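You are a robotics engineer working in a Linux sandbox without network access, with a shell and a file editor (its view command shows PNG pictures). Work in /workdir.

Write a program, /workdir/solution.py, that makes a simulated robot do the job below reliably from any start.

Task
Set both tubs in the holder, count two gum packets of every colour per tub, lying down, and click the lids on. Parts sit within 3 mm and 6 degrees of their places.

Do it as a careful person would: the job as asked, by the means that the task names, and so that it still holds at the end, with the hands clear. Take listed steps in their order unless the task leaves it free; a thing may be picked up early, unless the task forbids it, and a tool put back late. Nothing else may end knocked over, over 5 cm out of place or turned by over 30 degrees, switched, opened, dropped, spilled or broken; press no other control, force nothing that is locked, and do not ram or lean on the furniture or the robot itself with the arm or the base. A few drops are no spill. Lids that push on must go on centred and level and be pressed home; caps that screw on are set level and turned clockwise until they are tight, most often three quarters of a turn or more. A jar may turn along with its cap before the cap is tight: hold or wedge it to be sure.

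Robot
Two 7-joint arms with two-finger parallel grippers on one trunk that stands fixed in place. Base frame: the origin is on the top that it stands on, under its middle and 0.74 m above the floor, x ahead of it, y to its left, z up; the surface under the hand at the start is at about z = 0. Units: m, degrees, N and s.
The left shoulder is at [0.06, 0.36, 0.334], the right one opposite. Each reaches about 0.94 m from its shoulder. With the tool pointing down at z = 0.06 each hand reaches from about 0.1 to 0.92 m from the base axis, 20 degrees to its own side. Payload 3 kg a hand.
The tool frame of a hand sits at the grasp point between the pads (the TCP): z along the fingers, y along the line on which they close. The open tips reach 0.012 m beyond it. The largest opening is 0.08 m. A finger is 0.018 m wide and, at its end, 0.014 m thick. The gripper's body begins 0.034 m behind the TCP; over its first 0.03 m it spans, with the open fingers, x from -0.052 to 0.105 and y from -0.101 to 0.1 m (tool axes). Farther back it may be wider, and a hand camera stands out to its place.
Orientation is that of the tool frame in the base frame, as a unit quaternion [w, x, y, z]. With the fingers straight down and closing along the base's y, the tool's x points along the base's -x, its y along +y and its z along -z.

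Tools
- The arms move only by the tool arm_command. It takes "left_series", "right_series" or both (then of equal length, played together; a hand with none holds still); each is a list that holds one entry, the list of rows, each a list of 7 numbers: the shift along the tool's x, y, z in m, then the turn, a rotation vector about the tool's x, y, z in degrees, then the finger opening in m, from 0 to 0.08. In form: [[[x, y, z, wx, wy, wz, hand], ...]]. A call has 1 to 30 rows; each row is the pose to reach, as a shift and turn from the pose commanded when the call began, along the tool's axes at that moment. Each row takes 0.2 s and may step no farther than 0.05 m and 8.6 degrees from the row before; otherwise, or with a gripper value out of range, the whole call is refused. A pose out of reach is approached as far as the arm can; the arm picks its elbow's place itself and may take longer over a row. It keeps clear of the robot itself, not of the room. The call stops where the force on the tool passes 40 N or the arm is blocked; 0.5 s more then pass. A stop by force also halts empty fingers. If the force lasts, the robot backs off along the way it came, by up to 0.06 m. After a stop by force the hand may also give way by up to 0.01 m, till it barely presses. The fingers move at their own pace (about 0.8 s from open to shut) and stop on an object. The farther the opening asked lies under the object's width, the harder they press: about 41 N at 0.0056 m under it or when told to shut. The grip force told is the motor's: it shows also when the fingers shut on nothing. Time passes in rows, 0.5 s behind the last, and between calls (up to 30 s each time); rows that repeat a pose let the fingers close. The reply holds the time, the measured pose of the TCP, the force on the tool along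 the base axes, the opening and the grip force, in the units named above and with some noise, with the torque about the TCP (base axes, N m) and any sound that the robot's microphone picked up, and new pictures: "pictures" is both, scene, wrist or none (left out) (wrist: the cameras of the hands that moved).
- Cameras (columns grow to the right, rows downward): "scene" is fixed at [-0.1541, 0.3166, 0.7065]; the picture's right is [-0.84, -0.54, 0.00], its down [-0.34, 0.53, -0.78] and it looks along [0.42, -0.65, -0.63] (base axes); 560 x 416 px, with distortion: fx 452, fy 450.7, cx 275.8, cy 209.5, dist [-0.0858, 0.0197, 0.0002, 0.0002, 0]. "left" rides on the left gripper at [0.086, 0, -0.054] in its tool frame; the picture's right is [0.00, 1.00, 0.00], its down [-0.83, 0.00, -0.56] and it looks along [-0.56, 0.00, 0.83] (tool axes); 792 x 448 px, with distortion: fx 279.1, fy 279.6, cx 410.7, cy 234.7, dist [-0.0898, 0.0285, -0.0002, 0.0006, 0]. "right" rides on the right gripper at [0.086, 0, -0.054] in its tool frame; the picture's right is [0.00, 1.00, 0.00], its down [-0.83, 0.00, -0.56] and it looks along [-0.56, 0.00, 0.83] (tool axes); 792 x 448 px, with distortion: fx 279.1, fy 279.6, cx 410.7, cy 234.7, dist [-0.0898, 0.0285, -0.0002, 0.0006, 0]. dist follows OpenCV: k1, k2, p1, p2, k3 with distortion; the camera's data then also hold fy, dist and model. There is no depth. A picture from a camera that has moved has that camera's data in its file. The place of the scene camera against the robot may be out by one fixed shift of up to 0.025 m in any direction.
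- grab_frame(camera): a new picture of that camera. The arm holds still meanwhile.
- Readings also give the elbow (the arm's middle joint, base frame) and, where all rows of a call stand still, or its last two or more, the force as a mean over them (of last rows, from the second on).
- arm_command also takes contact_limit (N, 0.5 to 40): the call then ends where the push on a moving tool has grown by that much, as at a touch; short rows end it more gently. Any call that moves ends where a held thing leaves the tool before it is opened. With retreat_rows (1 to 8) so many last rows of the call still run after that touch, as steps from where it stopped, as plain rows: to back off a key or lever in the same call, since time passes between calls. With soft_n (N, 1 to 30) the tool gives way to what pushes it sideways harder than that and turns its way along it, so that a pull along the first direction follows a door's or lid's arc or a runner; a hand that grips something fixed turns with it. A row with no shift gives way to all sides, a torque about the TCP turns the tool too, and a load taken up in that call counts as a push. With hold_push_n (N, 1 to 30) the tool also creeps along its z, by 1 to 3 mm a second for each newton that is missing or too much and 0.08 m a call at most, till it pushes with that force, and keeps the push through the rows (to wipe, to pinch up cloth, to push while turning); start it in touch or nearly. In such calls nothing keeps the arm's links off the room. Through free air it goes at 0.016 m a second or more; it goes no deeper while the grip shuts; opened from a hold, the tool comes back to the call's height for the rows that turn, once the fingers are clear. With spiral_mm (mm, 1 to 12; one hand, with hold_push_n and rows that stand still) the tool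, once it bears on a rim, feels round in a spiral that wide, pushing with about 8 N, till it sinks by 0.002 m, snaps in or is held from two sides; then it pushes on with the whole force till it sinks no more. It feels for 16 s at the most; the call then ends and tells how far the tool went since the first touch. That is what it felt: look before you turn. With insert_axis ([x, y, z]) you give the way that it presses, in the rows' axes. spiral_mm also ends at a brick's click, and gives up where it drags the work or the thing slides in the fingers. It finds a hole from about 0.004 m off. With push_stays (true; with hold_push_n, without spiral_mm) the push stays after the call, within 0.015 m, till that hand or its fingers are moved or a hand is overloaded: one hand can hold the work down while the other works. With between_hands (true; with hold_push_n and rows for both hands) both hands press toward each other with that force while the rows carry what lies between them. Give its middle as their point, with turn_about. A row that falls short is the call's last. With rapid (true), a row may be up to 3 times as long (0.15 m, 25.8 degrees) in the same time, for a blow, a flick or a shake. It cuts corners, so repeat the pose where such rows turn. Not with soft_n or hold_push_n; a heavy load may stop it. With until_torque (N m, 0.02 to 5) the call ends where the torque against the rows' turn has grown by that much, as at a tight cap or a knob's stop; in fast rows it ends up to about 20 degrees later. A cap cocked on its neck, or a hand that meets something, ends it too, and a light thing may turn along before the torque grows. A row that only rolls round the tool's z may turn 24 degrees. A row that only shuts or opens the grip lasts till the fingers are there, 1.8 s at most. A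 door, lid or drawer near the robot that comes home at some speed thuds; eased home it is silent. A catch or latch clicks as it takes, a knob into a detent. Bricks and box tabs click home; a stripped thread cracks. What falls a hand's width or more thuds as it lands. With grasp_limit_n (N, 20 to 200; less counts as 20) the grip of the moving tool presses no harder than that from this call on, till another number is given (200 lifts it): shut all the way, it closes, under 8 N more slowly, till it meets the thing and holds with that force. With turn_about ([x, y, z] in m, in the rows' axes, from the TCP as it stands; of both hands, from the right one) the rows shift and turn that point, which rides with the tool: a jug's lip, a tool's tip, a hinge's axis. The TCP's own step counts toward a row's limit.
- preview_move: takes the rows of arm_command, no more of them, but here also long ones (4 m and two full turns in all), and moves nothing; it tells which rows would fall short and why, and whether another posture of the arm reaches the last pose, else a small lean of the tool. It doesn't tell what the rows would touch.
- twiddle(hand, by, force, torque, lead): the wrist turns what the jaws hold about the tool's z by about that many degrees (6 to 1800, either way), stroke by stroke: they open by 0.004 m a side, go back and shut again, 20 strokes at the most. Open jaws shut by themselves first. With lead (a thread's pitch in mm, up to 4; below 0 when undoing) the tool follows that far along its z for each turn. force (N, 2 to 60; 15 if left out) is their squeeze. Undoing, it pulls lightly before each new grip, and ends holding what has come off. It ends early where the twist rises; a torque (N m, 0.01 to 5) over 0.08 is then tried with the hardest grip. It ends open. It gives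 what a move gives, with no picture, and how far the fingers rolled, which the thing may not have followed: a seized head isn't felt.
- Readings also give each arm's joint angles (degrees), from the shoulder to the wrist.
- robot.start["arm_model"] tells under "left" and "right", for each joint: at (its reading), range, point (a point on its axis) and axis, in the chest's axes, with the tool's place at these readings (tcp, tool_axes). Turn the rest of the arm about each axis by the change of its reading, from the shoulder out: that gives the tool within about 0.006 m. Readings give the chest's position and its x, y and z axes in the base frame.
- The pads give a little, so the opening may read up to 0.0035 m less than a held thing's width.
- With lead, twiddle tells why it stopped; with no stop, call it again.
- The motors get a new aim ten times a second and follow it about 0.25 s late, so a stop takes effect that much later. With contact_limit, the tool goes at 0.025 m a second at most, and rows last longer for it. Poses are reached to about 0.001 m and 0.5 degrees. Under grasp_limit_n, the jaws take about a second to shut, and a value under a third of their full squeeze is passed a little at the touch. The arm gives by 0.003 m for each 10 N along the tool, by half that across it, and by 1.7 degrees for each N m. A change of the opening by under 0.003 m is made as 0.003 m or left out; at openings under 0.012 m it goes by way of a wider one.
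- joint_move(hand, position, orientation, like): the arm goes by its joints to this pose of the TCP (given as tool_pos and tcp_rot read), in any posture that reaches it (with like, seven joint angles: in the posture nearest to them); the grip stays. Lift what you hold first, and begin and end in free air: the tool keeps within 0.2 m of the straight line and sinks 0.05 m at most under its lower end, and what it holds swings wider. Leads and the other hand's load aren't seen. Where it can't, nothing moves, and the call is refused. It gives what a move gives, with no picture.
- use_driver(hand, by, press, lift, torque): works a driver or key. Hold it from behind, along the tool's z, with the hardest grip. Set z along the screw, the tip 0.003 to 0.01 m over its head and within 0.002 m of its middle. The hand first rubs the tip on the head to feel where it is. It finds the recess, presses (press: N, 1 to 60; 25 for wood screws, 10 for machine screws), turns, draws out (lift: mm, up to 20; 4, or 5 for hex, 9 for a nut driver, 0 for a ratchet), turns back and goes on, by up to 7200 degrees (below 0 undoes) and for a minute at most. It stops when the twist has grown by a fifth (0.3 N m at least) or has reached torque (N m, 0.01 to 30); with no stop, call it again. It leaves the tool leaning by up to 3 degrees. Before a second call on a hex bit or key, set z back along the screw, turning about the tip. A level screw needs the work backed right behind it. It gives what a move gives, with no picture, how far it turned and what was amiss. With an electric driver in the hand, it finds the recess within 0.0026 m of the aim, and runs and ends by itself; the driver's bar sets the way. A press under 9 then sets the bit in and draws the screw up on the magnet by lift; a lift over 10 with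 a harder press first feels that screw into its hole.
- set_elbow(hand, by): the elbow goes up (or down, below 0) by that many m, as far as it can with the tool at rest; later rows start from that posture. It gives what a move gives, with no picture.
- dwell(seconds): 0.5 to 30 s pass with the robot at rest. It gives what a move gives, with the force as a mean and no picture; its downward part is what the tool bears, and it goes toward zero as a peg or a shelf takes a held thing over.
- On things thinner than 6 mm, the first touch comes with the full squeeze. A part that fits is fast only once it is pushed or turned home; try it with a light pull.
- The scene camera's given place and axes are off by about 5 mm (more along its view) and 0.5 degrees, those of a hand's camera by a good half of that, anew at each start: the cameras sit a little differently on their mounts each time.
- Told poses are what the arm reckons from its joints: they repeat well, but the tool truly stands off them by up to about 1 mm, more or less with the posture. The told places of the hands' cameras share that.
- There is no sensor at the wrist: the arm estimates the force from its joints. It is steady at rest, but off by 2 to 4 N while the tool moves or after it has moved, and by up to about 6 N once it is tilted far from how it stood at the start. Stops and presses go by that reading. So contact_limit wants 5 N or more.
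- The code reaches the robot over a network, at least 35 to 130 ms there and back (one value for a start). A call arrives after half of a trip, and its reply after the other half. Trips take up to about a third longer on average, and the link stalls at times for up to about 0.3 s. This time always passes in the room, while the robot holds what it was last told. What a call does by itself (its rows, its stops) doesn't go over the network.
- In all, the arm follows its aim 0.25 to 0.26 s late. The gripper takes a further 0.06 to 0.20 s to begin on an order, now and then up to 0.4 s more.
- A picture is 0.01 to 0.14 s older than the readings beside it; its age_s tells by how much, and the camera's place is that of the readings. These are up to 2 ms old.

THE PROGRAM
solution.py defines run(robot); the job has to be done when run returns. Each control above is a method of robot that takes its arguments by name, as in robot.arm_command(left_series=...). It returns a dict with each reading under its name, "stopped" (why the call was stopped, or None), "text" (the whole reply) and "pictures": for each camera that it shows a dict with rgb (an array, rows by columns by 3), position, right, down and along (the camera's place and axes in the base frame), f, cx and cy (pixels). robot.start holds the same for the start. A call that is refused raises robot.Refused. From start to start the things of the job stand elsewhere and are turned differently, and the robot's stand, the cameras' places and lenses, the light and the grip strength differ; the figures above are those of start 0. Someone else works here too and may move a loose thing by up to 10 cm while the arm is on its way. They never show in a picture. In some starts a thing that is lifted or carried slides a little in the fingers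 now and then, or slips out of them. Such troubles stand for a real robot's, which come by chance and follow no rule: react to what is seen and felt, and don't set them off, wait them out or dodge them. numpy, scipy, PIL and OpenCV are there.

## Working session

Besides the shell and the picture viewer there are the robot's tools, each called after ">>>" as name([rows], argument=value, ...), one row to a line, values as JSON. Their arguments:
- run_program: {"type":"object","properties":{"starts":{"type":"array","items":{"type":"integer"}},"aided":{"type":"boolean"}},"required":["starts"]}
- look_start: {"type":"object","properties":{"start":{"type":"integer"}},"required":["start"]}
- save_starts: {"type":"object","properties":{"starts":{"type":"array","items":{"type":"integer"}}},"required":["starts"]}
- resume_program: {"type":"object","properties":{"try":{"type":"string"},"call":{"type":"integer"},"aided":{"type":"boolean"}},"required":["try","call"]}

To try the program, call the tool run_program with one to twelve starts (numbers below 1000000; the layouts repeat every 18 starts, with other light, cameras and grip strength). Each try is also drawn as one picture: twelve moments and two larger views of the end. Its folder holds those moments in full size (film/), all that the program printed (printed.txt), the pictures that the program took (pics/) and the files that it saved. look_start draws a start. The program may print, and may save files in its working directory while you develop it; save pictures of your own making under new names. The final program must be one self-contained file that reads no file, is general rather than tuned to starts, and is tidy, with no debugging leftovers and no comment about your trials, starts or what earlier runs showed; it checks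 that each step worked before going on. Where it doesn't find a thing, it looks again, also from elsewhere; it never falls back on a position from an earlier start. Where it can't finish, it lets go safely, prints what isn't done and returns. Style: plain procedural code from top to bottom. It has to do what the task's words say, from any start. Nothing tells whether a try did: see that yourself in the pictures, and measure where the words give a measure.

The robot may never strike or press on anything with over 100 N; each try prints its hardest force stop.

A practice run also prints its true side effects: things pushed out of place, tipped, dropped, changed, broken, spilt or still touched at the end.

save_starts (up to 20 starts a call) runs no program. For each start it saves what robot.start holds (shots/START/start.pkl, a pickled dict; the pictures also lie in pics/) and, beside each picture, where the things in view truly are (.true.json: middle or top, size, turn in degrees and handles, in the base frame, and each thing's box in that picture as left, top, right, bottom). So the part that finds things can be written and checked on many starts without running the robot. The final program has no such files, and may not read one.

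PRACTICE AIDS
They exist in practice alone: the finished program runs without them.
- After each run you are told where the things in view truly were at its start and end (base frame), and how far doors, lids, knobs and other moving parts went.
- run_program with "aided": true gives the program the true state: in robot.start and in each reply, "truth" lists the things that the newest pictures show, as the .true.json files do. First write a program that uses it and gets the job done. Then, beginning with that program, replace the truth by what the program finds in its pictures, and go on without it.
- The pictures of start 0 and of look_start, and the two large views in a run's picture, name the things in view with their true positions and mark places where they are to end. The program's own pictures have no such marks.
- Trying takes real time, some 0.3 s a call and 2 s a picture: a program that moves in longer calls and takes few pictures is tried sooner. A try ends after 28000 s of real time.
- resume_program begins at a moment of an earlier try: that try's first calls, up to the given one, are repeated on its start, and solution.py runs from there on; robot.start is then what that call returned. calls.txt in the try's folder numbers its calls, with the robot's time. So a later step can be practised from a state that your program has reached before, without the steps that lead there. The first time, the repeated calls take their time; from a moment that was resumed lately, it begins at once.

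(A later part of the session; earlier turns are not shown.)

```bash
cd /workdir && sed -n 1500,1830p solution.py
```

```text
def take(way):
    thing, hand, grip = way["thing"], way["hand"], way["grip"]
    tool = come_down(way)
    if grip["sink"]:
        touch_down(hand, moved(z=-grip["sink"]) @ tool, 0.001)
    else:
        go(hand, moved(z=0.022) @ tool, tool, step=0.006, rest=1, contact_limit=8)
    shut(hand, thing, grip)
    ARMS[hand]["load"] = {"thing": thing, "hold": grip["hold"], "width": grip["width"]}
    thing.update(pose=None, on=None, failed=[])
    go(hand, moved(z=0.012) @ tool, step=0.006)
    rise(hand, max(HOVER, tool[2, 3] + 0.05))


def bring_over(hand, goal):
    """Carries the load to above the goal; gives the pose that it is to take there, as this arm reckons."""
    arm, load = ARMS[hand], ARMS[hand]["load"]
    for _ in range(4):
        way, barred = plan_put(hand, load["thing"], load["hold"], goal), len(arm["barred"])
        if not np.isfinite(way["cost"]):
            break
        try:
            travel(hand, way["joints"])
        except Setback:
            if len(arm["barred"]) > barred and arm["load"]:
                continue
            raise
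        return arm["offset"] @ goal["pose"] @ frame("z", way["turn"])
    raise Setback(f"the {load['thing']['kind']} can't be brought to its place")


def set_down(hand, pose, opening):
    """Puts the load on the bare table, and sees how it has come to lie."""
    thing, hold = ARMS[hand]["load"]["thing"], ARMS[hand]["load"]["hold"]
    tool = bring_over(hand, on_table(pose, opening)) @ inv(hold)
    go(hand, moved(z=0.04) @ tool)
    lower(hand, tool, 6)
    let_go(hand, opening)
    thing.update(pose=None, near=pose)
    rise(hand)
    find_again(thing)


def shift(way):
    """Moves a thing to another place on the table."""
    thing, hand, grip = way["thing"], way["hand"], way["grip"]
    if not way["slide"]:
        take(way)
        set_down(hand, way["to"], grip["opening"])
        return
    tool = come_down(way)
    touch_down(hand, tool, 0.001 if grip["width"] else -0.0025)
    start, end, level = thing["pose"], way["to"] @ grip["tool"], ARMS[hand]["aim"]
    if grip["width"]:
        shut(hand, thing, grip)
    glide(hand, moved(z=level[2, 3] - end[2, 3]) @ end, step=0.004 if grip["width"] else 0.002, rest=1, contact_limit=20)
    glide(hand, opening=grip["opening"])
    place(thing, ARMS[hand]["tool"] @ inv(tool) @ start)
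    settle(thing)
    rise(hand)
    refit(thing, [look(hand)])
    thing["slid"] = thing.get("slid", np.eye(4)) @ inv(start) @ thing["pose"]
    if apart(thing["pose"], way["to"]) < 0.01:
        thing["failed"] = []


def unload():
    """Sets whatever the hands hold on a free place of the table."""
    for hand, arm in ARMS.items():
        if arm["load"]:
            thing, hold, opening = arm["load"]["thing"], arm["load"]["hold"], min(arm["load"]["width"] + 0.02, 0.08)
            spot = resting_place(hand, thing, hold, opening, resting_poses(thing, LIES.get(thing["kind"], [frame()]), arm["tool"]))
            if spot is None:
                raise Setback(f"there is no place for the {thing['kind']}")
            set_down(hand, spot, opening)


def fetch(kinds, goals):
    """Takes a thing of the first of these kinds that can be brought to one of the goals, first moving it if it is hard to get at."""
    for kind in dict.fromkeys(kinds):
        for _ in range(5):
            things = [thing for thing in things_of(kind) if "goal" not in thing]
            way = plan_delivery(things, goals, EASY)
            easing = None if way else next(filter(None, (plan_easing(thing, goals) for thing in things)), None)
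            if not easing:
                break
            shift(easing)
        way = way or plan_delivery([thing for thing in things_of(kind) if "goal" not in thing], goals, HARD)
        if way:
            take(way)
            return way["hand"], way["thing"], way["goal"]
    for thing in THINGS:
        thing["failed"] = []
    raise Setback(f"no {kinds[0]} can be reached")


def keep_trying(step, *details):
    """Does a step. After a setback the hands come clear and get free, what has strayed is found, and the step starts anew."""
    for attempt in range(12):
        try:
            for hand in HANDS if attempt else ():
                rise(hand, HOVER + 0.01)
            unload()
            for thing in [thing for thing in THINGS if thing["pose"] is None]:
                find_again(thing)
            step(*details)
            return True
        except Setback as setback:
            print("Setback:", setback)
    return False


# ---------------------------------------------------------------- the steps of the job

def seat_tub():
    holder, = things_of("holder")
    filled = [tub["goal"]["pocket"] for tub in things_of("tub") if "goal" in tub]
    goals = [{"pose": holder["pose"] @ POCKETS[k], "pocket": k, "touches": [holder], "opening": 0.08, "hover": 0.15} for k in (0, 1) if k not in filled]
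    hand, tub, goal = fetch(["tub"], goals)
    tool = bring_over(hand, goal) @ inv(ARMS[hand]["load"]["hold"])
    lift = 0.045
    for along, across in POCKET_TRIES:
        target = moved(*goal["pose"][:3, :2] @ (along, across) / 1000) @ tool
        go(hand, moved(z=lift) @ target, rest=2)
        height = lower(hand, target)
        if not 0.004 < height < 0.016:
            break
        lift = height + 0.008
        go(hand, moved(z=0.008) @ ARMS[hand]["aim"])
    if height > 0.004:
        raise Setback("the tub does not go into its pocket")
    let_go(hand, 0.08)
    tub.update(pose=goal["pose"], goal=goal, packets=[], row=0)
    rise(hand, 0.16)


def missing(tub):
    """The colours that the tub still lacks, in the order in which they go in."""
    colours = list(FILLING)
    for colour in tub["packets"]:
        if colour in colours:
            colours.remove(colour)
    return colours


def pass_rim(hand, above, below, shifts):
    shift = feel_down(hand, above, below, shifts)
    if shift is None:
        raise Setback("the packet does not go into the tub")
    return shift


def join_row(hand, tub, tool):
    """Lowers a packet into the tub on its long edge, and with it pushes those that are there along to make the row."""
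    def aside(along=0.0, across=0.0, up=0.0):
        """A shift in mm. The hand leans as it goes along, which keeps the fingers off the rim."""
        return middle @ frame("y", -SWING * along, np.array([along, across, up]) / 1000) @ inv(middle)

    arm, middle = ARMS[hand], ARMS[hand]["offset"] @ tub["pose"] @ moved(z=PACKET_LIFT)
    tool = aside(up=10 * norm(tool[:2, 2])) @ tool
    guess, *strokes = STROKES[tub["row"]]
    entry = clear_entry(look(hand), arm["offset"] @ tub["pose"], guess) if tub["row"] else guess
    past_rim = pass_rim(hand, aside(entry, 0, 64) @ tool, aside(entry, 0, 42) @ tool, [aside(0, mm) for mm in (0, 2.5, -2.5, 5, -5)])
    glide(hand, past_rim @ aside(entry, 0, 20) @ tool, step=0.005, rest=1, contact_limit=8)
    tool = moved(*(arm["aim"] - arm["tool"])[:2, 3]) @ past_rim @ tool
    entries = [aside(mm) for mm in entry + np.array([0, 1.5, -1.5, 3, -3, 5, -5, 8, -8]) if abs(mm) < 9.6]
    if feel_down(hand, moved(z=max(arm["aim"][2, 3] - tool[2, 3], 0.018)) @ tool, tool, entries) is not None:
        for stroke in strokes:
            glide(hand, aside(stroke) @ tool, step=0.003, contact_limit=12)
        limit, up = RELEASES[tub["row"]]
        side = np.clip(difference(middle, arm["aim"] @ inv(tool) @ middle)[0], -limit, limit)
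        glide(hand, aside(side) @ tool, aside(side, 0, up) @ tool, step=0.003, rest=1, contact_limit=12)
        tub["row"] += 1


def lay_on_top(hand, tub, tool):
    """Lowers a packet that is held flat onto those that are in the tub."""
    shifts = [moved(*tub["pose"][:3, 1] * mm / 1000) for mm in (0, 3, -3, 6, -6, 9, -9)]
    past_rim = pass_rim(hand, moved(z=0.064) @ tool, moved(z=0.042) @ tool, shifts)
    glide(hand, past_rim @ moved(z=0.025) @ tool, step=0.003, rest=1, contact_limit=8)


def add_packet(tub):
    """Brings the tub the next packet that it lacks. Those that have fallen flat go in last."""
    if not missing(tub):
        return
    goal = {"pose": tub["pose"] @ frame("z", 90, (0, 0, PACKET_LIFT)), "touches": things_of("holder", "tub"), "opening": 0.012, "hover": 0.125}
    hand, packet, goal = fetch(missing(tub) + ["flat " + colour for colour in missing(tub)], [goal])
    arm, load = ARMS[hand], ARMS[hand]["load"]
    tool = bring_over(hand, goal) @ inv(load["hold"])
    (lay_on_top if packet["kind"] in FLAT else join_row)(hand, tub, tool)
    let_go(hand, load["width"] + 0.004)
    packet["near"] = arm["tool"]
    go(hand, moved(z=0.012) @ arm["aim"], moved(z=0.125 - tool[2, 3]) @ tool, step=0.02)
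    if not shows_in_tub(look(hand, 0.028), arm["offset"] @ tub["pose"], colour_of(packet)):
        raise Setback("the packet does not show in the tub")
    forget(packet)
    tub["packets"].append(colour_of(packet))


def measure_hold(hand):
    """Sees by its label how far the lid has slid and tipped between the pads; gives its pose in the hand."""
    view, hold = look(hand), ARMS[hand]["load"]["hold"]
    guesses = [view["tool"] @ hold @ nudge((x, 0, z, 0, tilt, 0)) for x in (0, 4, -4) for z in (0, -5) for tilt in (0, 7, -7)]
    pose, support = max((fit_outline([view], guess, [LABEL], (8, 0, 4, 0, 3, 0), (16, 8, 4, 2)) for guess in guesses), key=lambda fit: fit[1])
    x, _, z, _, tilt, _ = difference(view["tool"] @ hold, pose)
    return hold @ nudge((x, 0, min(z + 1, 0), 0, tilt, 0)) if support > 0.6 else hold


def press_down(hand, till_click):
    """Presses down in small steps till the push is firm, or only till the lid clicks."""
    for _ in range(8):
        if ARMS[hand]["force"][2] > 18 or till_click and LINK["clicked"]:
            break
        glide(hand, moved(z=-0.0015) @ ARMS[hand]["aim"], rest=2)


def press_lid(hand, seat):
    """Presses on the middle of a lid with the shut fingertips; tells whether it is home, by its click or by its height."""
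    tips = moved(*seat[:3, 3] + (0, 0, 0.0275) - ARMS[hand]["aim"][:3, 3]) @ ARMS[hand]["aim"]
    go(hand, moved(z=0.02) @ tips, opening=0, rest=5)
    glide(hand, moved(z=-0.004) @ tips, step=0.002, contact_limit=5)
    press_down(hand, till_click=False)
    return ARMS[hand]["tool"][2, 3] < tips[2, 3] + (0.004 if LINK["clicked"] else 0.002)


def put_lid(goals):
    """Sets a lid on a tub and pushes it in as far as the hand that holds it can."""
    hand, lid, goal = fetch(["lid"], goals)
    arm, seat = ARMS[hand], bring_over(hand, goal)
    tool = seat @ inv(measure_hold(hand))
    LINK["clicked"] = False
    for along in (0, 0.003, -0.003):
        target = moved(*seat[:3, 0] * along) @ tool
        go(hand, moved(z=0.018) @ target, rest=2)
        glide(hand, moved(z=-0.002) @ target, step=0.002, contact_limit=6)
        if arm["tool"][2, 3] < tool[2, 3] + 0.004:
            press_down(hand, till_click=True)
        if not LINK["clicked"] and arm["tool"][2, 3] > tool[2, 3] + 0.002:
            feel_round(hand, 16, 4)
        if LINK["clicked"] or arm["tool"][2, 3] < tool[2, 3] + 0.002:
            let_go(hand, 0.08)
            lid["pose"] = goal["pose"]
            go(hand, moved(z=0.04) @ tool)
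            return hand, lid, goal
        go(hand, moved(z=0.014) @ arm["aim"])
    raise Setback("the lid does not go on")


def reach_resting_lid(goals):
    """Brings a hand over a lid that lies in its seat already, if there is one."""
    for lid, goal in ((lid, goal) for lid in things_of("lid") for goal in goals if "goal" not in lid):
        change = difference(goal["pose"], turned_like(lid["pose"], goal["pose"]))
        way = norm(change[:3]) < 5 and norm(change[3:]) < 5 and plan_pick(lid, plain_grips("lid"), HARD, lambda hand, grip: 0)
        if way:
            travel(way["hand"], way["joints"])
            LINK["clicked"] = False
            return way["hand"], lid, goal
    return None


def close_tub():
    tubs = [tub for tub in things_of("tub") if not missing(tub) and not tub.get("closed")]
    goals = [{"pose": tub["pose"] @ LID_ON_TUB, "tub": tub, "touches": things_of("holder", "tub"), "opening": 0.08, "hover": 0.135} for tub in tubs]
    covered = [goal for goal in goals for lid in things_of("lid") if apart(lid["pose"], goal["pose"]) < 0.02]
    hand, lid, goal = reach_resting_lid(goals) or put_lid(covered or goals)
    home = press_lid(hand, ARMS[hand]["offset"] @ goal["pose"])
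    rise(hand, 0.15)
    if not home:
        lose(lid)
    lid.update(pose=goal["pose"], goal=goal)
    goal["tub"]["closed"] = True


def tidy_rack(rack):
    """Slides a rack back that had to be moved far."""
    for _ in range(4):
        home = rack["pose"] @ inv(rack.get("slid", np.eye(4)))
        change = difference(home, rack["pose"])
        if norm(change[:3]) < 40 and norm(change[3:]) < 24:
            return
        way = next(filter(None, (plan_shift(rack, pose, slide=True) for pose in between(rack["pose"], home, 4)[:0:-1])), None)
        if way:
            shift(way)
    raise Setback("a rack can't be slid back")


def do_job():
    """Gives what could not be done."""
    for hand, arm in ARMS.items():
        x, _, z = arm["aim"][:3, 3]
        raised = moved(z=max(0.42 - z, 0)) @ arm["aim"]
        glide(hand, raised, moved(x=min(0.48 - x, 0)) @ raised)
    FIXED[:] = [wall_at(0.6), (moved(0.6, 0, 0.14), np.array([0.35, 2, 0.14]))]
    if not keep_trying(find_everything):
        return ["the parts were not all found; nothing is packed"]
    if not (keep_trying(seat_tub) and keep_trying(seat_tub)):
        return ["a tub is not in the holder; nothing is packed"]
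    for tub in things_of("tub"):
        while missing(tub) and keep_trying(add_packet, tub):
            pass
    undone = [f"a {colour} packet is missing from a tub" for tub in things_of("tub") for colour in missing(tub)]
    undone += ["a lid is not on" for tub in things_of("tub") if missing(tub) or not keep_trying(close_tub)]
    return undone + ["a rack is out of place" for rack in things_of("rack") if not keep_trying(tidy_rack, rack)]


def come_clear(hand):
    """Opens the hand and lifts it. What it still holds is first lowered on to whatever is under it."""
    arm = ARMS[hand]
    if arm["load"]:
        THINGS[:], arm["load"] = all_but(), None
        glide(hand, moved(z=0.012 - arm["aim"][2, 3]) @ arm["aim"], step=0.005, contact_limit=6)
    let_go(hand, 0.08)
    rise(hand)


def run(robot):
    LINK["robot"] = robot
    note(robot.start)
    undone = do_job()
    keep_trying(unload)
    for hand in HANDS:
        come_clear(hand)
    for hand in HANDS:
        keep_trying(travel, hand, PARKED)
    print("Not done: " + "; ".join(undone) if undone else "Both tubs are filled and closed.")
```

>>> run_program(starts=[336,337,338,339,340,341,342,343,344,345,346,347], aided=false)

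```text
start 336: the program ran to its end; ended at 864 s after 499 calls; force stops 0; side effects: none; picture: runs/040_start336/film.png
truly, at the start (base frame, m): clear gum tub middle [0.45, -0.022, 0.033], turned -76.0 degrees; thick gum packet middle [0.19, -0.291, 0.019], turned -1.0 degrees; thick gum packet middle [0.189, -0.337, 0.019], turned -1.0 degrees; thick gum packet middle [0.235, 0.061, 0.019], turned 27.0 degrees; thick gum packet middle [0.262, 0.178, 0.019], turned 27.0 degrees; thick gum packet middle [0.283, 0.137, 0.019], turned 27.0 degrees; thick gum packet middle [0.304, 0.097, 0.019], turned 27.0 degrees; thick gum packet middle [0.171, 0.183, 0.019], turned 27.0 degrees; thick gum packet middle [0.192, 0.142, 0.019], turned 27.0 degrees; clear gum tub middle [0.469, -0.159, 0.033], turned 72.0 degrees; thick gum packet middle [0.187, -0.429, 0.019], turned -1.0 degrees; thick gum packet middle [0.265, -0.43, 0.019], turned -1.0 degrees; thick gum packet middle [0.268, -0.292, 0.019], turned -1.0 degrees; thick gum packet middle [0.267, -0.338, 0.019], turned -1.0 degrees; thick gum packet middle [0.188, -0.383, 0.019], turned -1.0 degrees; thick gum packet middle [0.266, -0.384, 0.019], turned -1.0 degrees
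truly, at the end (base frame, m): clear gum tub middle [0.32, -0.028, 0.041], turned -90.0 degrees; thick gum packet middle [0.322, 0.003, 0.023], turned 0.0 degrees; thick gum packet middle [0.32, -0.021, 0.023], turned 180.0 degrees; thick gum packet middle [0.32, -0.044, 0.023], turned 180.0 degrees; thick gum packet middle [0.32, -0.052, 0.023], turned 180.0 degrees; clear gum tub middle [0.321, -0.131, 0.041], turned 90.0 degrees; thick gum packet middle [0.322, -0.005, 0.023], turned 0.0 degrees; thick gum packet middle [0.32, -0.013, 0.023], turned 180.0 degrees; thick gum packet middle [0.32, -0.032, 0.023], turned 0.0 degrees; thick gum packet middle [0.321, -0.06, 0.023], turned 180.0 degrees; red tub lid middle [0.32, -0.028, 0.076], turned 90.0 degrees; red tub lid middle [0.321, -0.131, 0.076], turned 90.0 degrees; black tree stand middle [0.325, 0.76, 0.077], turned -90.0 degrees; lollipop middle [0.289, 0.622, 0.053], turned -16.0 degrees
Both tubs are filled and closed.

start 337: the program ran to its end; ended at 1064 s after 551 calls; force stops 0; side effects: none; picture: runs/040_start337/film.png
truly, at the start (base frame, m): clear gum tub middle [0.397, -0.191, 0.033], turned 92.0 degrees; thick gum packet middle [0.205, -0.413, 0.019], turned -20.0 degrees; thick gum packet middle [0.189, -0.456, 0.019], turned -20.0 degrees; thick gum packet middle [0.275, -0.022, 0.019], turned 37.0 degrees; thick gum packet middle [0.281, 0.099, 0.019], turned 37.0 degrees; thick gum packet middle [0.309, 0.062, 0.019], turned 37.0 degrees; thick gum packet middle [0.337, 0.026, 0.019], turned 37.0 degrees; thick gum packet middle [0.192, 0.088, 0.019], turned 37.0 degrees; thick gum packet middle [0.22, 0.051, 0.019], turned 37.0 degrees; clear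 gum tub middle [0.155, -0.193, 0.033], turned -91.0 degrees; thick gum packet middle [0.158, -0.543, 0.019], turned -20.0 degrees; thick gum packet middle [0.232, -0.569, 0.019], turned -20.0 degrees; thick gum packet middle [0.278, -0.439, 0.019], turned -20.0 degrees; thick gum packet middle [0.263, -0.483, 0.019], turned -20.0 degrees; thick gum packet middle [0.174, -0.499, 0.019], turned -20.0 degrees; thick gum packet middle [0.247, -0.526, 0.019], turned -20.0 degrees
truly, at the end (base frame, m): clear gum tub middle [0.321, -0.178, 0.041], turned -90.0 degrees; thick gum packet middle [0.323, -0.155, 0.023], turned 0.0 degrees; thick gum packet middle [0.319, -0.259, 0.023], turned 0.0 degrees; thick gum packet middle [0.32, -0.163, 0.023], turned -179.0 degrees; thick gum packet middle [0.319, -0.313, 0.023], turned -179.0 degrees; clear gum tub middle [0.321, -0.282, 0.041], turned -90.0 degrees; thick gum packet middle [0.321, -0.251, 0.023], turned 0.0 degrees; thick gum packet middle [0.321, -0.147, 0.023], turned 0.0 degrees; thick gum packet middle [0.321, -0.267, 0.023], turned 0.0 degrees; thick gum packet middle [0.319, -0.276, 0.023], turned 0.0 degrees; thick gum packet middle [0.321, -0.286, 0.023], turned 0.0 degrees; thick gum packet middle [0.318, -0.297, 0.023], turned 0.0 degrees; thick gum packet middle [0.32, -0.305, 0.023], turned -179.0 degrees; red tub lid middle [0.321, -0.282, 0.076], turned -90.0 degrees; red tub lid middle [0.321, -0.178, 0.076], turned -90.0 degrees
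Both tubs are filled and closed.

start 338: the program ran to its end; ended at 958 s after 512 calls; force stops 0; side effects: none; picture: runs/040_start338/film.png
truly, at the start (base frame, m): clear gum tub middle [0.42, 0.092, 0.033], turned 30.0 degrees; thick gum packet middle [0.25, -0.317, 0.019], turned 0.0 degrees; thick gum packet middle [0.25, -0.363, 0.019], turned 0.0 degrees; thick gum packet middle [0.241, 0.109, 0.019], turned 0.0 degrees; thick gum packet middle [0.319, 0.201, 0.019], turned 0.0 degrees; thick gum packet middle [0.319, 0.155, 0.019], turned 0.0 degrees; thick gum packet middle [0.319, 0.109, 0.019], turned 0.0 degrees; thick gum packet middle [0.241, 0.247, 0.019], turned 0.0 degrees; thick gum packet middle [0.241, 0.201, 0.019], turned 0.0 degrees; clear gum tub middle [0.37, -0.106, 0.033], turned -156.0 degrees; thick gum packet middle [0.251, -0.455, 0.019], turned 0.0 degrees; thick gum packet middle [0.329, -0.455, 0.019], turned 0.0 degrees; thick gum packet middle [0.328, -0.317, 0.019], turned 0.0 degrees; thick gum packet middle [0.328, -0.363, 0.019], turned 0.0 degrees; thick gum packet middle [0.251, -0.409, 0.019], turned 0.0 degrees; thick gum packet middle [0.329, -0.409, 0.019], turned 0.0 degrees
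truly, at the end (base frame, m): clear gum tub middle [0.271, -0.028, 0.041], turned -90.0 degrees; thick gum packet middle [0.271, -0.099, 0.023], turned 0.0 degrees; thick gum packet middle [0.272, -0.107, 0.023], turned 0.0 degrees; thick gum packet middle [0.27, -0.022, 0.023], turned 180.0 degrees; thick gum packet middle [0.271, -0.014, 0.023], turned 180.0 degrees; thick gum packet middle [0.269, -0.147, 0.023], turned 0.0 degrees; thick gum packet middle [0.27, -0.136, 0.023], turned 0.0 degrees; thick gum packet middle [0.271, -0.052, 0.023], turned 180.0 degrees; thick gum packet middle [0.27, -0.155, 0.023], turned 0.0 degrees; clear gum tub middle [0.271, -0.131, 0.041], turned -90.0 degrees; thick gum packet middle [0.273, -0.005, 0.023], turned 0.0 degrees; thick gum packet middle [0.268, 0.003, 0.023], turned 0.0 degrees; thick gum packet middle [0.271, -0.116, 0.023], turned 0.0 degrees; thick gum packet middle [0.271, -0.125, 0.023], turned 0.0 degrees; thick gum packet middle [0.271, -0.034, 0.023], turned 179.0 degrees; thick gum packet middle [0.271, -0.044, 0.023], turned 0.0 degrees
Setback: the lid is not in the right hand
Both tubs are filled and closed.

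start 339: the program ran to its end; ended at 958 s after 529 calls; force stops 0; side effects: none; picture: runs/040_start339/film.png
truly, at the start (base frame, m): clear gum tub middle [0.363, -0.13, 0.033], turned 8.0 degrees; thick gum packet middle [0.264, -0.286, 0.019], turned -32.0 degrees; thick gum packet middle [0.239, -0.325, 0.019], turned -32.0 degrees; thick gum packet middle [0.154, 0.117, 0.019], turned 13.0 degrees; thick gum packet middle [0.123, 0.251, 0.019], turned 13.0 degrees; thick gum packet middle [0.133, 0.206, 0.019], turned 13.0 degrees; clear gum tub middle [0.13, -0.123, 0.033], turned 1.0 degrees; thick gum packet middle [0.191, -0.404, 0.019], turned -32.0 degrees; thick gum packet middle [0.258, -0.444, 0.019], turned -32.0 degrees; thick gum packet middle [0.33, -0.327, 0.019], turned -32.0 degrees; thick gum packet middle [0.306, -0.366, 0.019], turned -32.0 degrees; thick gum packet middle [0.215, -0.364, 0.019], turned -32.0 degrees; thick gum packet middle [0.282, -0.405, 0.019], turned -32.0 degrees; red tub lid middle [0.495, -0.324, 0.008], turned 52.0 degrees; gum tub leaflet middle [0.582, -0.026, 0.133], turned -93.0 degrees; lollipop middle [0.241, 0.406, 0.053], turned 58.0 degrees
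truly, at the end (base frame, m): clear gum tub middle [0.271, -0.028, 0.041], turned 90.0 degrees; thick gum packet middle [0.27, -0.012, 0.023], turned -180.0 degrees; thick gum packet middle [0.27, -0.022, 0.023], turned 0.0 degrees; thick gum packet middle [0.271, -0.043, 0.023], turned 0.0 degrees; thick gum packet middle [0.272, -0.052, 0.023], turned 0.0 degrees; clear gum tub middle [0.271, -0.131, 0.041], turned 90.0 degrees; thick gum packet middle [0.271, -0.004, 0.023], turned 0.0 degrees; thick gum packet middle [0.272, 0.004, 0.023], turned 180.0 degrees; thick gum packet middle [0.271, -0.032, 0.023], turned 0.0 degrees; thick gum packet middle [0.27, -0.162, 0.023], turned 0.0 degrees; red tub lid middle [0.271, -0.028, 0.076], turned -90.0 degrees; red tub lid middle [0.271, -0.131, 0.076], turned 90.0 degrees; black tree stand middle [0.275, 0.76, 0.077], turned -90.0 degrees; lollipop middle [0.24, 0.622, 0.053], turned -16.0 degrees; lollipop middle [0.241, 0.568, 0.053], turned 21.0 degrees
Both tubs are filled and closed.

start 340: the program ran to its end; ended at 1317 s after 673 calls; force stops 0; side effects: none; picture: runs/040_start340/film.png
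truly, at the start (base frame, m): clear gum tub middle [0.335, 0.05, 0.033], turned -150.0 degrees; thick gum packet middle [0.202, -0.238, 0.019], turned 8.0 degrees; thick gum packet middle [0.208, -0.284, 0.019], turned 8.0 degrees; thick gum packet middle [0.103, 0.114, 0.019], turned -3.0 degrees; thick gum packet middle [0.185, 0.202, 0.019], turned -3.0 degrees; thick gum packet middle [0.183, 0.156, 0.019], turned -3.0 degrees; thick gum packet middle [0.181, 0.11, 0.019], turned -3.0 degrees; thick gum packet middle [0.11, 0.252, 0.019], turned -3.0 degrees; thick gum packet middle [0.108, 0.206, 0.019], turned -3.0 degrees; clear gum tub middle [0.347, -0.133, 0.033], turned -131.0 degrees; thick gum packet middle [0.22, -0.375, 0.019], turned 8.0 degrees; thick gum packet middle [0.297, -0.365, 0.019], turned 8.0 degrees; thick gum packet middle [0.279, -0.228, 0.019], turned 8.0 degrees; thick gum packet middle [0.285, -0.274, 0.019], turned 8.0 degrees; thick gum packet middle [0.214, -0.329, 0.019], turned 8.0 degrees; thick gum packet middle [0.291, -0.319, 0.019], turned 8.0 degrees
truly, at the end (base frame, m): clear gum tub middle [0.22, -0.131, 0.041], turned -90.0 degrees; thick gum packet middle [0.221, -0.108, 0.023], turned 0.0 degrees; thick gum packet middle [0.221, -0.003, 0.023], turned 0.0 degrees; thick gum packet middle [0.221, -0.124, 0.023], turned 0.0 degrees; thick gum packet middle [0.221, -0.019, 0.023], turned 180.0 degrees; thick gum packet middle [0.223, -0.041, 0.023], turned -180.0 degrees; thick gum packet middle [0.22, -0.137, 0.023], turned -180.0 degrees; thick gum packet middle [0.219, -0.163, 0.023], turned 0.0 degrees; thick gum packet middle [0.22, -0.155, 0.023], turned 0.0 degrees; clear gum tub middle [0.22, -0.027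, 0.041], turned -90.0 degrees; thick gum packet middle [0.22, -0.099, 0.023], turned 0.0 degrees; thick gum packet middle [0.221, 0.005, 0.023], turned 180.0 degrees; thick gum packet middle [0.22, -0.116, 0.023], turned 0.0 degrees; thick gum packet middle [0.222, -0.011, 0.023], turned 180.0 degrees; thick gum packet middle [0.222, -0.147, 0.023], turned 0.0 degrees; thick gum packet middle [0.222, -0.032, 0.023], turned 180.0 degrees
Setback: the tub is not in the left hand
Setback: the tub can't be brought to its place
Setback: the tub can't be brought to its place
Setback: the left hand was held up
Both tubs are filled and closed.

start 341: the program ran to its end; ended at 1010 s after 542 calls; force stops 0; side effects: none; picture: runs/040_start341/film.png
truly, at the start (base frame, m): clear gum tub middle [0.22, 0.063, 0.033], turned -141.0 degrees; thick gum packet middle [0.271, -0.216, 0.019], turned 8.0 degrees; thick gum packet middle [0.277, -0.262, 0.019], turned 8.0 degrees; thick gum packet middle [0.251, 0.214, 0.019], turned -11.0 degrees; thick gum packet middle [0.346, 0.289, 0.019], turned -11.0 degrees; thick gum packet middle [0.337, 0.244, 0.019], turned -11.0 degrees; thick gum packet middle [0.328, 0.199, 0.019], turned -11.0 degrees; thick gum packet middle [0.278, 0.35, 0.019], turned -11.0 degrees; thick gum packet middle [0.269, 0.305, 0.019], turned -11.0 degrees; clear gum tub middle [0.42, 0.092, 0.033], turned -95.0 degrees; thick gum packet middle [0.29, -0.353, 0.019], turned 8.0 degrees; thick gum packet middle [0.367, -0.343, 0.019], turned 8.0 degrees; thick gum packet middle [0.349, -0.206, 0.019], turned 8.0 degrees; thick gum packet middle [0.355, -0.251, 0.019], turned 8.0 degrees; thick gum packet middle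 [0.284, -0.307, 0.019], turned 8.0 degrees; thick gum packet middle [0.361, -0.297, 0.019], turned 8.0 degrees
truly, at the end (base frame, m): clear gum tub middle [0.321, 0.021, 0.041], turned 90.0 degrees; thick gum packet middle [0.323, 0.053, 0.023], turned -180.0 degrees; thick gum packet middle [0.321, 0.037, 0.023], turned -180.0 degrees; thick gum packet middle [0.321, -0.088, 0.023], turned 0.0 degrees; thick gum packet middle [0.321, -0.097, 0.023], turned 0.0 degrees; thick gum packet middle [0.319, 0.0, 0.023], turned 0.0 degrees; clear gum tub middle [0.321, -0.081, 0.041], turned -90.0 degrees; thick gum packet middle [0.32, 0.045, 0.023], turned -180.0 degrees; thick gum packet middle [0.321, 0.029, 0.023], turned -180.0 degrees; thick gum packet middle [0.321, 0.017, 0.023], turned -179.0 degrees; thick gum packet middle [0.321, 0.008, 0.023], turned -180.0 degrees; thick gum packet middle [0.319, -0.008, 0.023], turned 0.0 degrees; red tub lid middle [0.321, 0.021, 0.076], turned 90.0 degrees; red tub lid middle [0.321, -0.081, 0.076], turned -90.0 degrees
Setback: a tub is not where it was
Both tubs are filled and closed.

start 342: the program ran to its end; ended at 1048 s after 552 calls; force stops 0; side effects: none; picture: runs/040_start342/film.png
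truly, at the start (base frame, m): clear gum tub middle [0.068, -0.132, 0.033], turned -137.0 degrees; thick gum packet middle [0.167, -0.552, 0.019], turned 23.0 degrees; thick gum packet middle [0.185, -0.594, 0.019], turned 23.0 degrees; thick gum packet middle [0.313, -0.121, 0.019], turned -1.0 degrees; thick gum packet middle [0.392, -0.03, 0.019], turned -1.0 degrees; thick gum packet middle [0.391, -0.076, 0.019], turned -1.0 degrees; thick gum packet middle [0.391, -0.122, 0.019], turned -1.0 degrees; thick gum packet middle [0.315, 0.017, 0.019], turned -1.0 degrees; thick gum packet middle [0.314, -0.029, 0.019], turned -1.0 degrees; clear gum tub middle [0.418, -0.436, 0.033], turned 5.0 degrees; thick gum packet middle [0.222, -0.679, 0.019], turned 23.0 degrees; thick gum packet middle [0.294, -0.648, 0.019], turned 23.0 degrees; thick gum packet middle [0.239, -0.521, 0.019], turned 23.0 degrees; thick gum packet middle [0.257, -0.563, 0.019], turned 23.0 degrees; thick gum packet middle [0.204, -0.637, 0.019], turned 23.0 degrees; thick gum packet middle [0.275, -0.606, 0.019], turned 23.0 degrees
truly, at the end (base frame, m): clear gum tub middle [0.321, -0.278, 0.041], turned 90.0 degrees; thick gum packet middle [0.319, -0.255, 0.023], turned 180.0 degrees; thick gum packet middle [0.323, -0.246, 0.023], turned 0.0 degrees; thick gum packet middle [0.321, -0.376, 0.023], turned -180.0 degrees; thick gum packet middle [0.321, -0.367, 0.023], turned 180.0 degrees; thick gum packet middle [0.323, -0.398, 0.023], turned -180.0 degrees; thick gum packet middle [0.322, -0.387, 0.023], turned -179.0 degrees; thick gum packet middle [0.32, -0.301, 0.023], turned -180.0 degrees; thick gum packet middle [0.322, -0.406, 0.023], turned -180.0 degrees; clear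 gum tub middle [0.321, -0.382, 0.041], turned -90.0 degrees; thick gum packet middle [0.321, -0.359, 0.023], turned 0.0 degrees; thick gum packet middle [0.321, -0.351, 0.023], turned 0.0 degrees; thick gum packet middle [0.321, -0.272, 0.023], turned -180.0 degrees; thick gum packet middle [0.322, -0.263, 0.023], turned 180.0 degrees; thick gum packet middle [0.32, -0.293, 0.023], turned -180.0 degrees; thick gum packet middle [0.32, -0.283, 0.023], turned -180.0 degrees
Both tubs are filled and closed.

start 343: the program ran to its end; ended at 925 s after 527 calls; force stops 0; side effects: none; picture: runs/040_start343/film.png
truly, at the start (base frame, m): clear gum tub middle [0.426, 0.146, 0.033], turned -165.0 degrees; thick gum packet middle [0.256, -0.291, 0.019], turned 36.0 degrees; thick gum packet middle [0.283, -0.328, 0.019], turned 36.0 degrees; thick gum packet middle [0.226, 0.19, 0.019], turned 2.0 degrees; thick gum packet middle [0.3, 0.285, 0.019], turned 2.0 degrees; thick gum packet middle [0.302, 0.239, 0.019], turned 2.0 degrees; thick gum packet middle [0.304, 0.193, 0.019], turned 2.0 degrees; thick gum packet middle [0.221, 0.328, 0.019], turned 2.0 degrees; thick gum packet middle [0.222, 0.282, 0.019], turned 2.0 degrees; clear gum tub middle [0.495, -0.058, 0.033], turned -81.0 degrees; thick gum packet middle [0.338, -0.402, 0.019], turned 36.0 degrees; thick gum packet middle [0.401, -0.356, 0.019], turned 36.0 degrees; thick gum packet middle [0.319, -0.245, 0.019], turned 36.0 degrees; thick gum packet middle [0.346, -0.282, 0.019], turned 36.0 degrees; thick gum packet middle [0.311, -0.365, 0.019], turned 36.0 degrees; thick gum packet middle [0.373, -0.319, 0.019], turned 36.0 degrees
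truly, at the end (base frame, m): thick gum packet middle [0.321, -0.059, 0.023], turned -179.0 degrees; thick gum packet middle [0.32, -0.076, 0.023], turned -179.0 degrees; thick gum packet middle [0.321, -0.089, 0.023], turned 0.0 degrees; thick gum packet middle [0.323, -0.097, 0.023], turned -180.0 degrees; thick gum packet middle [0.322, -0.105, 0.023], turned -179.0 degrees; clear gum tub middle [0.321, -0.083, 0.041], turned 90.0 degrees; thick gum packet middle [0.322, -0.051, 0.023], turned -179.0 degrees; thick gum packet middle [0.321, -0.067, 0.023], turned -179.0 degrees; thick gum packet middle [0.322, -0.114, 0.023], turned 1.0 degrees; red tub lid middle [0.321, -0.083, 0.076], turned 90.0 degrees; red tub lid middle [0.321, 0.022, 0.076], turned -90.0 degrees; lollipop middle [0.29, 0.672, 0.053], turned -16.0 degrees; black tree stand middle [0.325, 0.81, 0.077], turned -90.0 degrees; lollipop middle [0.291, 0.618, 0.053], turned 21.0 degrees
Both tubs are filled and closed.

start 344: the program ran to its end; ended at 935 s after 523 calls; force stops 0; side effects: none; picture: runs/040_start344/film.png
truly, at the start (base frame, m): clear gum tub middle [0.524, 0.272, 0.033], turned 173.0 degrees; thick gum packet middle [0.33, -0.245, 0.019], turned -36.0 degrees; thick gum packet middle [0.303, -0.282, 0.019], turned -36.0 degrees; thick gum packet middle [0.239, 0.216, 0.019], turned -11.0 degrees; thick gum packet middle [0.334, 0.29, 0.019], turned -11.0 degrees; thick gum packet middle [0.325, 0.245, 0.019], turned -11.0 degrees; thick gum packet middle [0.316, 0.2, 0.019], turned -11.0 degrees; thick gum packet middle [0.266, 0.351, 0.019], turned -11.0 degrees; thick gum packet middle [0.257, 0.306, 0.019], turned -11.0 degrees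; clear gum tub middle [0.428, -0.064, 0.033], turned 151.0 degrees; thick gum packet middle [0.25, -0.357, 0.019], turned -36.0 degrees; thick gum packet middle [0.313, -0.402, 0.019], turned -36.0 degrees; thick gum packet middle [0.394, -0.29, 0.019], turned -36.0 degrees; thick gum packet middle [0.367, -0.327, 0.019], turned -36.0 degrees; thick gum packet middle [0.277, -0.319, 0.019], turned -36.0 degrees; thick gum packet middle [0.34, -0.365, 0.019], turned -36.0 degrees
truly, at the end (base frame, m): clear gum tub middle [0.321, 0.021, 0.041], turned 90.0 degrees; thick gum packet middle [0.324, 0.053, 0.023], turned 0.0 degrees; thick gum packet middle [0.322, 0.045, 0.023], turned 0.0 degrees; thick gum packet middle [0.321, 0.027, 0.023], turned -180.0 degrees; thick gum packet middle [0.32, 0.016, 0.023], turned 0.0 degrees; thick gum packet middle [0.321, 0.006, 0.023], turned 0.0 degrees; clear gum tub middle [0.321, -0.081, 0.041], turned 90.0 degrees; thick gum packet middle [0.321, 0.037, 0.023], turned 0.0 degrees; thick gum packet middle [0.321, -0.01, 0.023], turned 0.0 degrees; thick gum packet middle [0.319, -0.002, 0.023], turned 0.0 degrees; red tub lid middle [0.321, 0.021, 0.076], turned 90.0 degrees; red tub lid middle [0.321, -0.081, 0.076], turned -90.0 degrees; lollipop middle [0.29, 0.672, 0.053], turned -16.0 degrees; black tree stand middle [0.325, 0.81, 0.077], turned -90.0 degrees; lollipop middle [0.291, 0.618, 0.053], turned 21.0 degrees
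Both tubs are filled and closed.

start 345: the program ran to its end; ended at 958 s after 542 calls; force stops 0; side effects: none; picture: runs/040_start345/film.png
truly, at the start (base frame, m): clear gum tub middle [0.062, 0.151, 0.033], turned -113.0 degrees; thick gum packet middle [0.396, -0.075, 0.019], turned 2.0 degrees; thick gum packet middle [0.398, -0.121, 0.019], turned 2.0 degrees; thick gum packet middle [0.308, 0.259, 0.019], turned -2.0 degrees; thick gum packet middle [0.388, 0.349, 0.019], turned -2.0 degrees; thick gum packet middle [0.387, 0.303, 0.019], turned -2.0 degrees; thick gum packet middle [0.386, 0.257, 0.019], turned -2.0 degrees; thick gum packet middle [0.312, 0.397, 0.019], turned -2.0 degrees; thick gum packet middle [0.31, 0.351, 0.019], turned -2.0 degrees; thick gum packet middle [0.401, -0.213, 0.019], turned 2.0 degrees; thick gum packet middle [0.479, -0.21, 0.019], turned 2.0 degrees; thick gum packet middle [0.474, -0.072, 0.019], turned 2.0 degrees; thick gum packet middle [0.476, -0.118, 0.019], turned 2.0 degrees; thick gum packet middle [0.399, -0.167, 0.019], turned 2.0 degrees; thick gum packet middle [0.477, -0.164, 0.019], turned 2.0 degrees; thick gum packet middle [0.309, 0.305, 0.019], turned -2.0 degrees
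truly, at the end (base frame, m): clear gum tub middle [0.321, 0.121, 0.041], turned 90.0 degrees; thick gum packet middle [0.319, 0.145, 0.023], turned -180.0 degrees; thick gum packet middle [0.32, 0.153, 0.023], turned -180.0 degrees; thick gum packet middle [0.32, 0.127, 0.023], turned 180.0 degrees; thick gum packet middle [0.321, 0.137, 0.023], turned 180.0 degrees; red tub lid middle [0.321, 0.018, 0.076], turned -90.0 degrees; red tub lid middle [0.321, 0.121, 0.076], turned -90.0 degrees; lollipop middle [0.291, 0.664, 0.053], turned 21.0 degrees; lollipop middle [0.289, 0.612, 0.053], turned 58.0 degrees; wooden lollipop rack middle [0.29, 0.665, 0.016], turned -90.0 degrees
Both tubs are filled and closed.

start 346: the program ran to its end; ended at 1233 s after 631 calls; force stops 0; side effects: none; picture: runs/040_start346/film.png
truly, at the start (base frame, m): clear gum tub middle [0.588, 0.257, 0.033], turned 28.0 degrees; thick gum packet middle [0.294, -0.197, 0.019], turned -13.0 degrees; thick gum packet middle [0.283, -0.242, 0.019], turned -13.0 degrees; thick gum packet middle [0.184, 0.182, 0.019], turned -29.0 degrees; thick gum packet middle [0.297, 0.225, 0.019], turned -29.0 degrees; thick gum packet middle [0.274, 0.185, 0.019], turned -29.0 degrees; thick gum packet middle [0.252, 0.145, 0.019], turned -29.0 degrees; thick gum packet middle [0.251, 0.303, 0.019], turned -29.0 degrees; thick gum packet middle [0.228, 0.263, 0.019], turned -29.0 degrees; clear gum tub middle [0.416, 0.022, 0.033], turned -107.0 degrees; thick gum packet middle [0.262, -0.332, 0.019], turned -13.0 degrees; thick gum packet middle [0.338, -0.349, 0.019], turned -13.0 degrees; thick gum packet middle [0.369, -0.215, 0.019], turned -13.0 degrees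; thick gum packet middle [0.359, -0.26, 0.019], turned -13.0 degrees; thick gum packet middle [0.273, -0.287, 0.019], turned -13.0 degrees; thick gum packet middle [0.349, -0.305, 0.019], turned -13.0 degrees
truly, at the end (base frame, m): clear gum tub middle [0.321, 0.021, 0.041], turned 90.0 degrees; thick gum packet middle [0.321, 0.053, 0.023], turned 0.0 degrees; thick gum packet middle [0.32, 0.027, 0.023], turned 179.0 degrees; thick gum packet middle [0.321, -0.075, 0.023], turned 0.0 degrees; thick gum packet middle [0.321, 0.017, 0.023], turned 180.0 degrees; thick gum packet middle [0.321, 0.006, 0.023], turned 180.0 degrees; thick gum packet middle [0.323, -0.104, 0.023], turned 0.0 degrees; thick gum packet middle [0.321, -0.112, 0.023], turned 0.0 degrees; clear gum tub middle [0.321, -0.081, 0.041], turned -90.0 degrees; thick gum packet middle [0.321, 0.045, 0.023], turned 180.0 degrees; thick gum packet middle [0.32, 0.036, 0.023], turned 179.0 degrees; thick gum packet middle [0.321, -0.086, 0.023], turned 0.0 degrees; thick gum packet middle [0.32, -0.096, 0.023], turned 180.0 degrees; thick gum packet middle [0.32, -0.01, 0.023], turned 180.0 degrees; thick gum packet middle [0.322, -0.002, 0.023], turned 180.0 degrees; red tub lid middle [0.321, 0.021, 0.076], turned -90.0 degrees
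Setback: the tub is not in the left hand
Setback: the tub is not in the left hand
Both tubs are filled and closed.

start 347: the program ran to its end; ended at 1128 s after 620 calls; force stops 0; side effects: none; picture: runs/040_start347/film.png
truly, at the start (base frame, m): clear gum tub middle [0.362, 0.022, 0.033], turned -7.0 degrees; thick gum packet middle [0.208, -0.215, 0.019], turned -10.0 degrees; thick gum packet middle [0.2, -0.261, 0.019], turned -10.0 degrees; thick gum packet middle [0.254, 0.156, 0.019], turned 1.0 degrees; thick gum packet middle [0.331, 0.249, 0.019], turned 1.0 degrees; thick gum packet middle [0.331, 0.203, 0.019], turned 1.0 degrees; thick gum packet middle [0.332, 0.157, 0.019], turned 1.0 degrees; thick gum packet middle [0.252, 0.294, 0.019], turned 1.0 degrees; thick gum packet middle [0.253, 0.248, 0.019], turned 1.0 degrees; clear gum tub middle [0.473, -0.271, 0.033], turned -84.0 degrees; thick gum packet middle [0.184, -0.351, 0.019], turned -10.0 degrees; thick gum packet middle [0.261, -0.365, 0.019], turned -10.0 degrees; thick gum packet middle [0.285, -0.229, 0.019], turned -10.0 degrees; thick gum packet middle [0.277, -0.274, 0.019], turned -10.0 degrees; thick gum packet middle [0.192, -0.306, 0.019], turned -10.0 degrees; thick gum packet middle [0.269, -0.319, 0.019], turned -10.0 degrees
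truly, at the end (base frame, m): clear gum tub middle [0.27, -0.081, 0.041], turned -90.0 degrees; thick gum packet middle [0.272, 0.046, 0.023], turned -180.0 degrees; thick gum packet middle [0.269, -0.049, 0.023], turned 0.0 degrees; thick gum packet middle [0.27, -0.073, 0.023], turned 0.0 degrees; thick gum packet middle [0.27, 0.029, 0.023], turned 0.0 degrees; thick gum packet middle [0.272, 0.016, 0.023], turned -179.0 degrees; thick gum packet middle [0.269, 0.007, 0.023], turned 0.0 degrees; thick gum packet middle [0.27, -0.103, 0.023], turned -180.0 degrees; thick gum packet middle [0.27, -0.001, 0.023], turned 0.0 degrees; clear gum tub middle [0.271, 0.022, 0.041], turned -90.0 degrees; thick gum packet middle [0.271, -0.057, 0.023], turned 0.0 degrees; thick gum packet middle [0.274, 0.054, 0.023], turned 180.0 degrees; thick gum packet middle [0.271, -0.065, 0.023], turned -180.0 degrees; thick gum packet middle [0.274, 0.038, 0.023], turned -180.0 degrees; thick gum packet middle [0.27, -0.085, 0.023], turned 0.0 degrees; thick gum packet middle [0.27, -0.095, 0.023], turned -180.0 degrees
Setback: the tub does not go into its pocket
Setback: the right hand was held up
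Setback: a lid is not where it was
Both tubs are filled and closed.
```

```bash
cd /workdir && python3 dev/tubpics.py '040*' && cp v/a.png v/tubs040.png && python3 dev/ends.py '040*' && cp v/a.png v/ends040.png && cat dev/tubpics.py dev/ends.py && ls runs/040_start340
```

```text
"""Montage of the last look into each tub for the runs given (works on final builds: uses only pics/)."""
import sys, json, glob, cv2, numpy as np
tiles=[]
for run in sorted(glob.glob('runs/'+sys.argv[1])):
    last={}
    for f in sorted(glob.glob(run+'/pics/*.json')):
        if 'true' in f or 'scene' in f: continue
        d=json.load(open(f)); dn,al=np.array(d['down']),np.array(d['along'])
        x=-0.83*dn-0.56*al; z=-0.56*dn+0.83*al
        tcp=np.array(d['position'])-0.086*x+0.054*z
        if abs(tcp[2]-0.125)<0.003:
            key=next((k for k in last if np.hypot(k[0]-tcp[0],k[1]-tcp[1])<0.02),(round(tcp[0],3),round(tcp[1],3)))
            last.setdefault(key,[]).append((f,d,tcp))
    for key,l in sorted(last.items(),key=lambda kv:-len(kv[1]))[:2]:
        f,d,tcp=l[-1]; im=cv2.imread(f[:-5]+'.png')
        p=np.array([key[0],key[1],0.03])-d['position']
        u,v=(int(d['cx']+d['f']*(p@d['right'])/(p@d['along'])),int(d['cy']+d['f']*(p@d['down'])/(p@d['along'])))
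        t=cv2.resize(im[max(v-65,0):v+55,u-90:u+90],(270,180),interpolation=cv2.INTER_CUBIC)
        t=np.clip(t*(150/max(np.percentile(t,85),1)),0,255).astype(np.uint8)
        cv2.putText(t,run.split('start')[1]+' '+f.split('/')[-1][:3]+' n%d'%len(l),(3,14),0,0.5,(0,255,255),1); tiles.append(t)
while len(tiles)%6: tiles.append(tiles[0]*0)
cv2.imwrite('v/a.png',np.vstack([np.hstack(tiles[i:i+6]) for i in range(0,len(tiles),6)]))
import sys, glob, cv2, numpy as np
tiles=[]
for run in sorted(glob.glob('runs/'+sys.argv[1])):
    im=cv2.imread(sorted(glob.glob(run+'/film/*.png'))[-1]); h,w=im.shape[:2]
    b,g,r=[im[...,i].astype(float) for i in range(3)]
    m=cv2.blur(((r>1.9*g)&(r>1.9*b)&(r>70)).astype(np.float32),(45,45)); v,u=np.unravel_index(m.argmax(),m.shape)
    u,v=int(np.clip(u,100,w-100)),int(np.clip(v+5,75,h-75))
    t=cv2.resize(im[v-75:v+75,u-100:u+100],(400,300),interpolation=cv2.INTER_CUBIC)
    t=np.clip(t*(170/max(np.percentile(t,85),1)),0,255).astype(np.uint8)
    cv2.putText(t,run.split('start')[1],(3,16),0,0.6,(0,255,255),2); tiles.append(t)
while len(tiles)%4: tiles.append(tiles[0]*0)
cv2.imwrite('v/a.png',np.vstack([np.hstack(tiles[i:i+4]) for i in range(0,len(tiles),4)]))
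calls.txt
film
film.png
pics
printed.txt
solution.py
```

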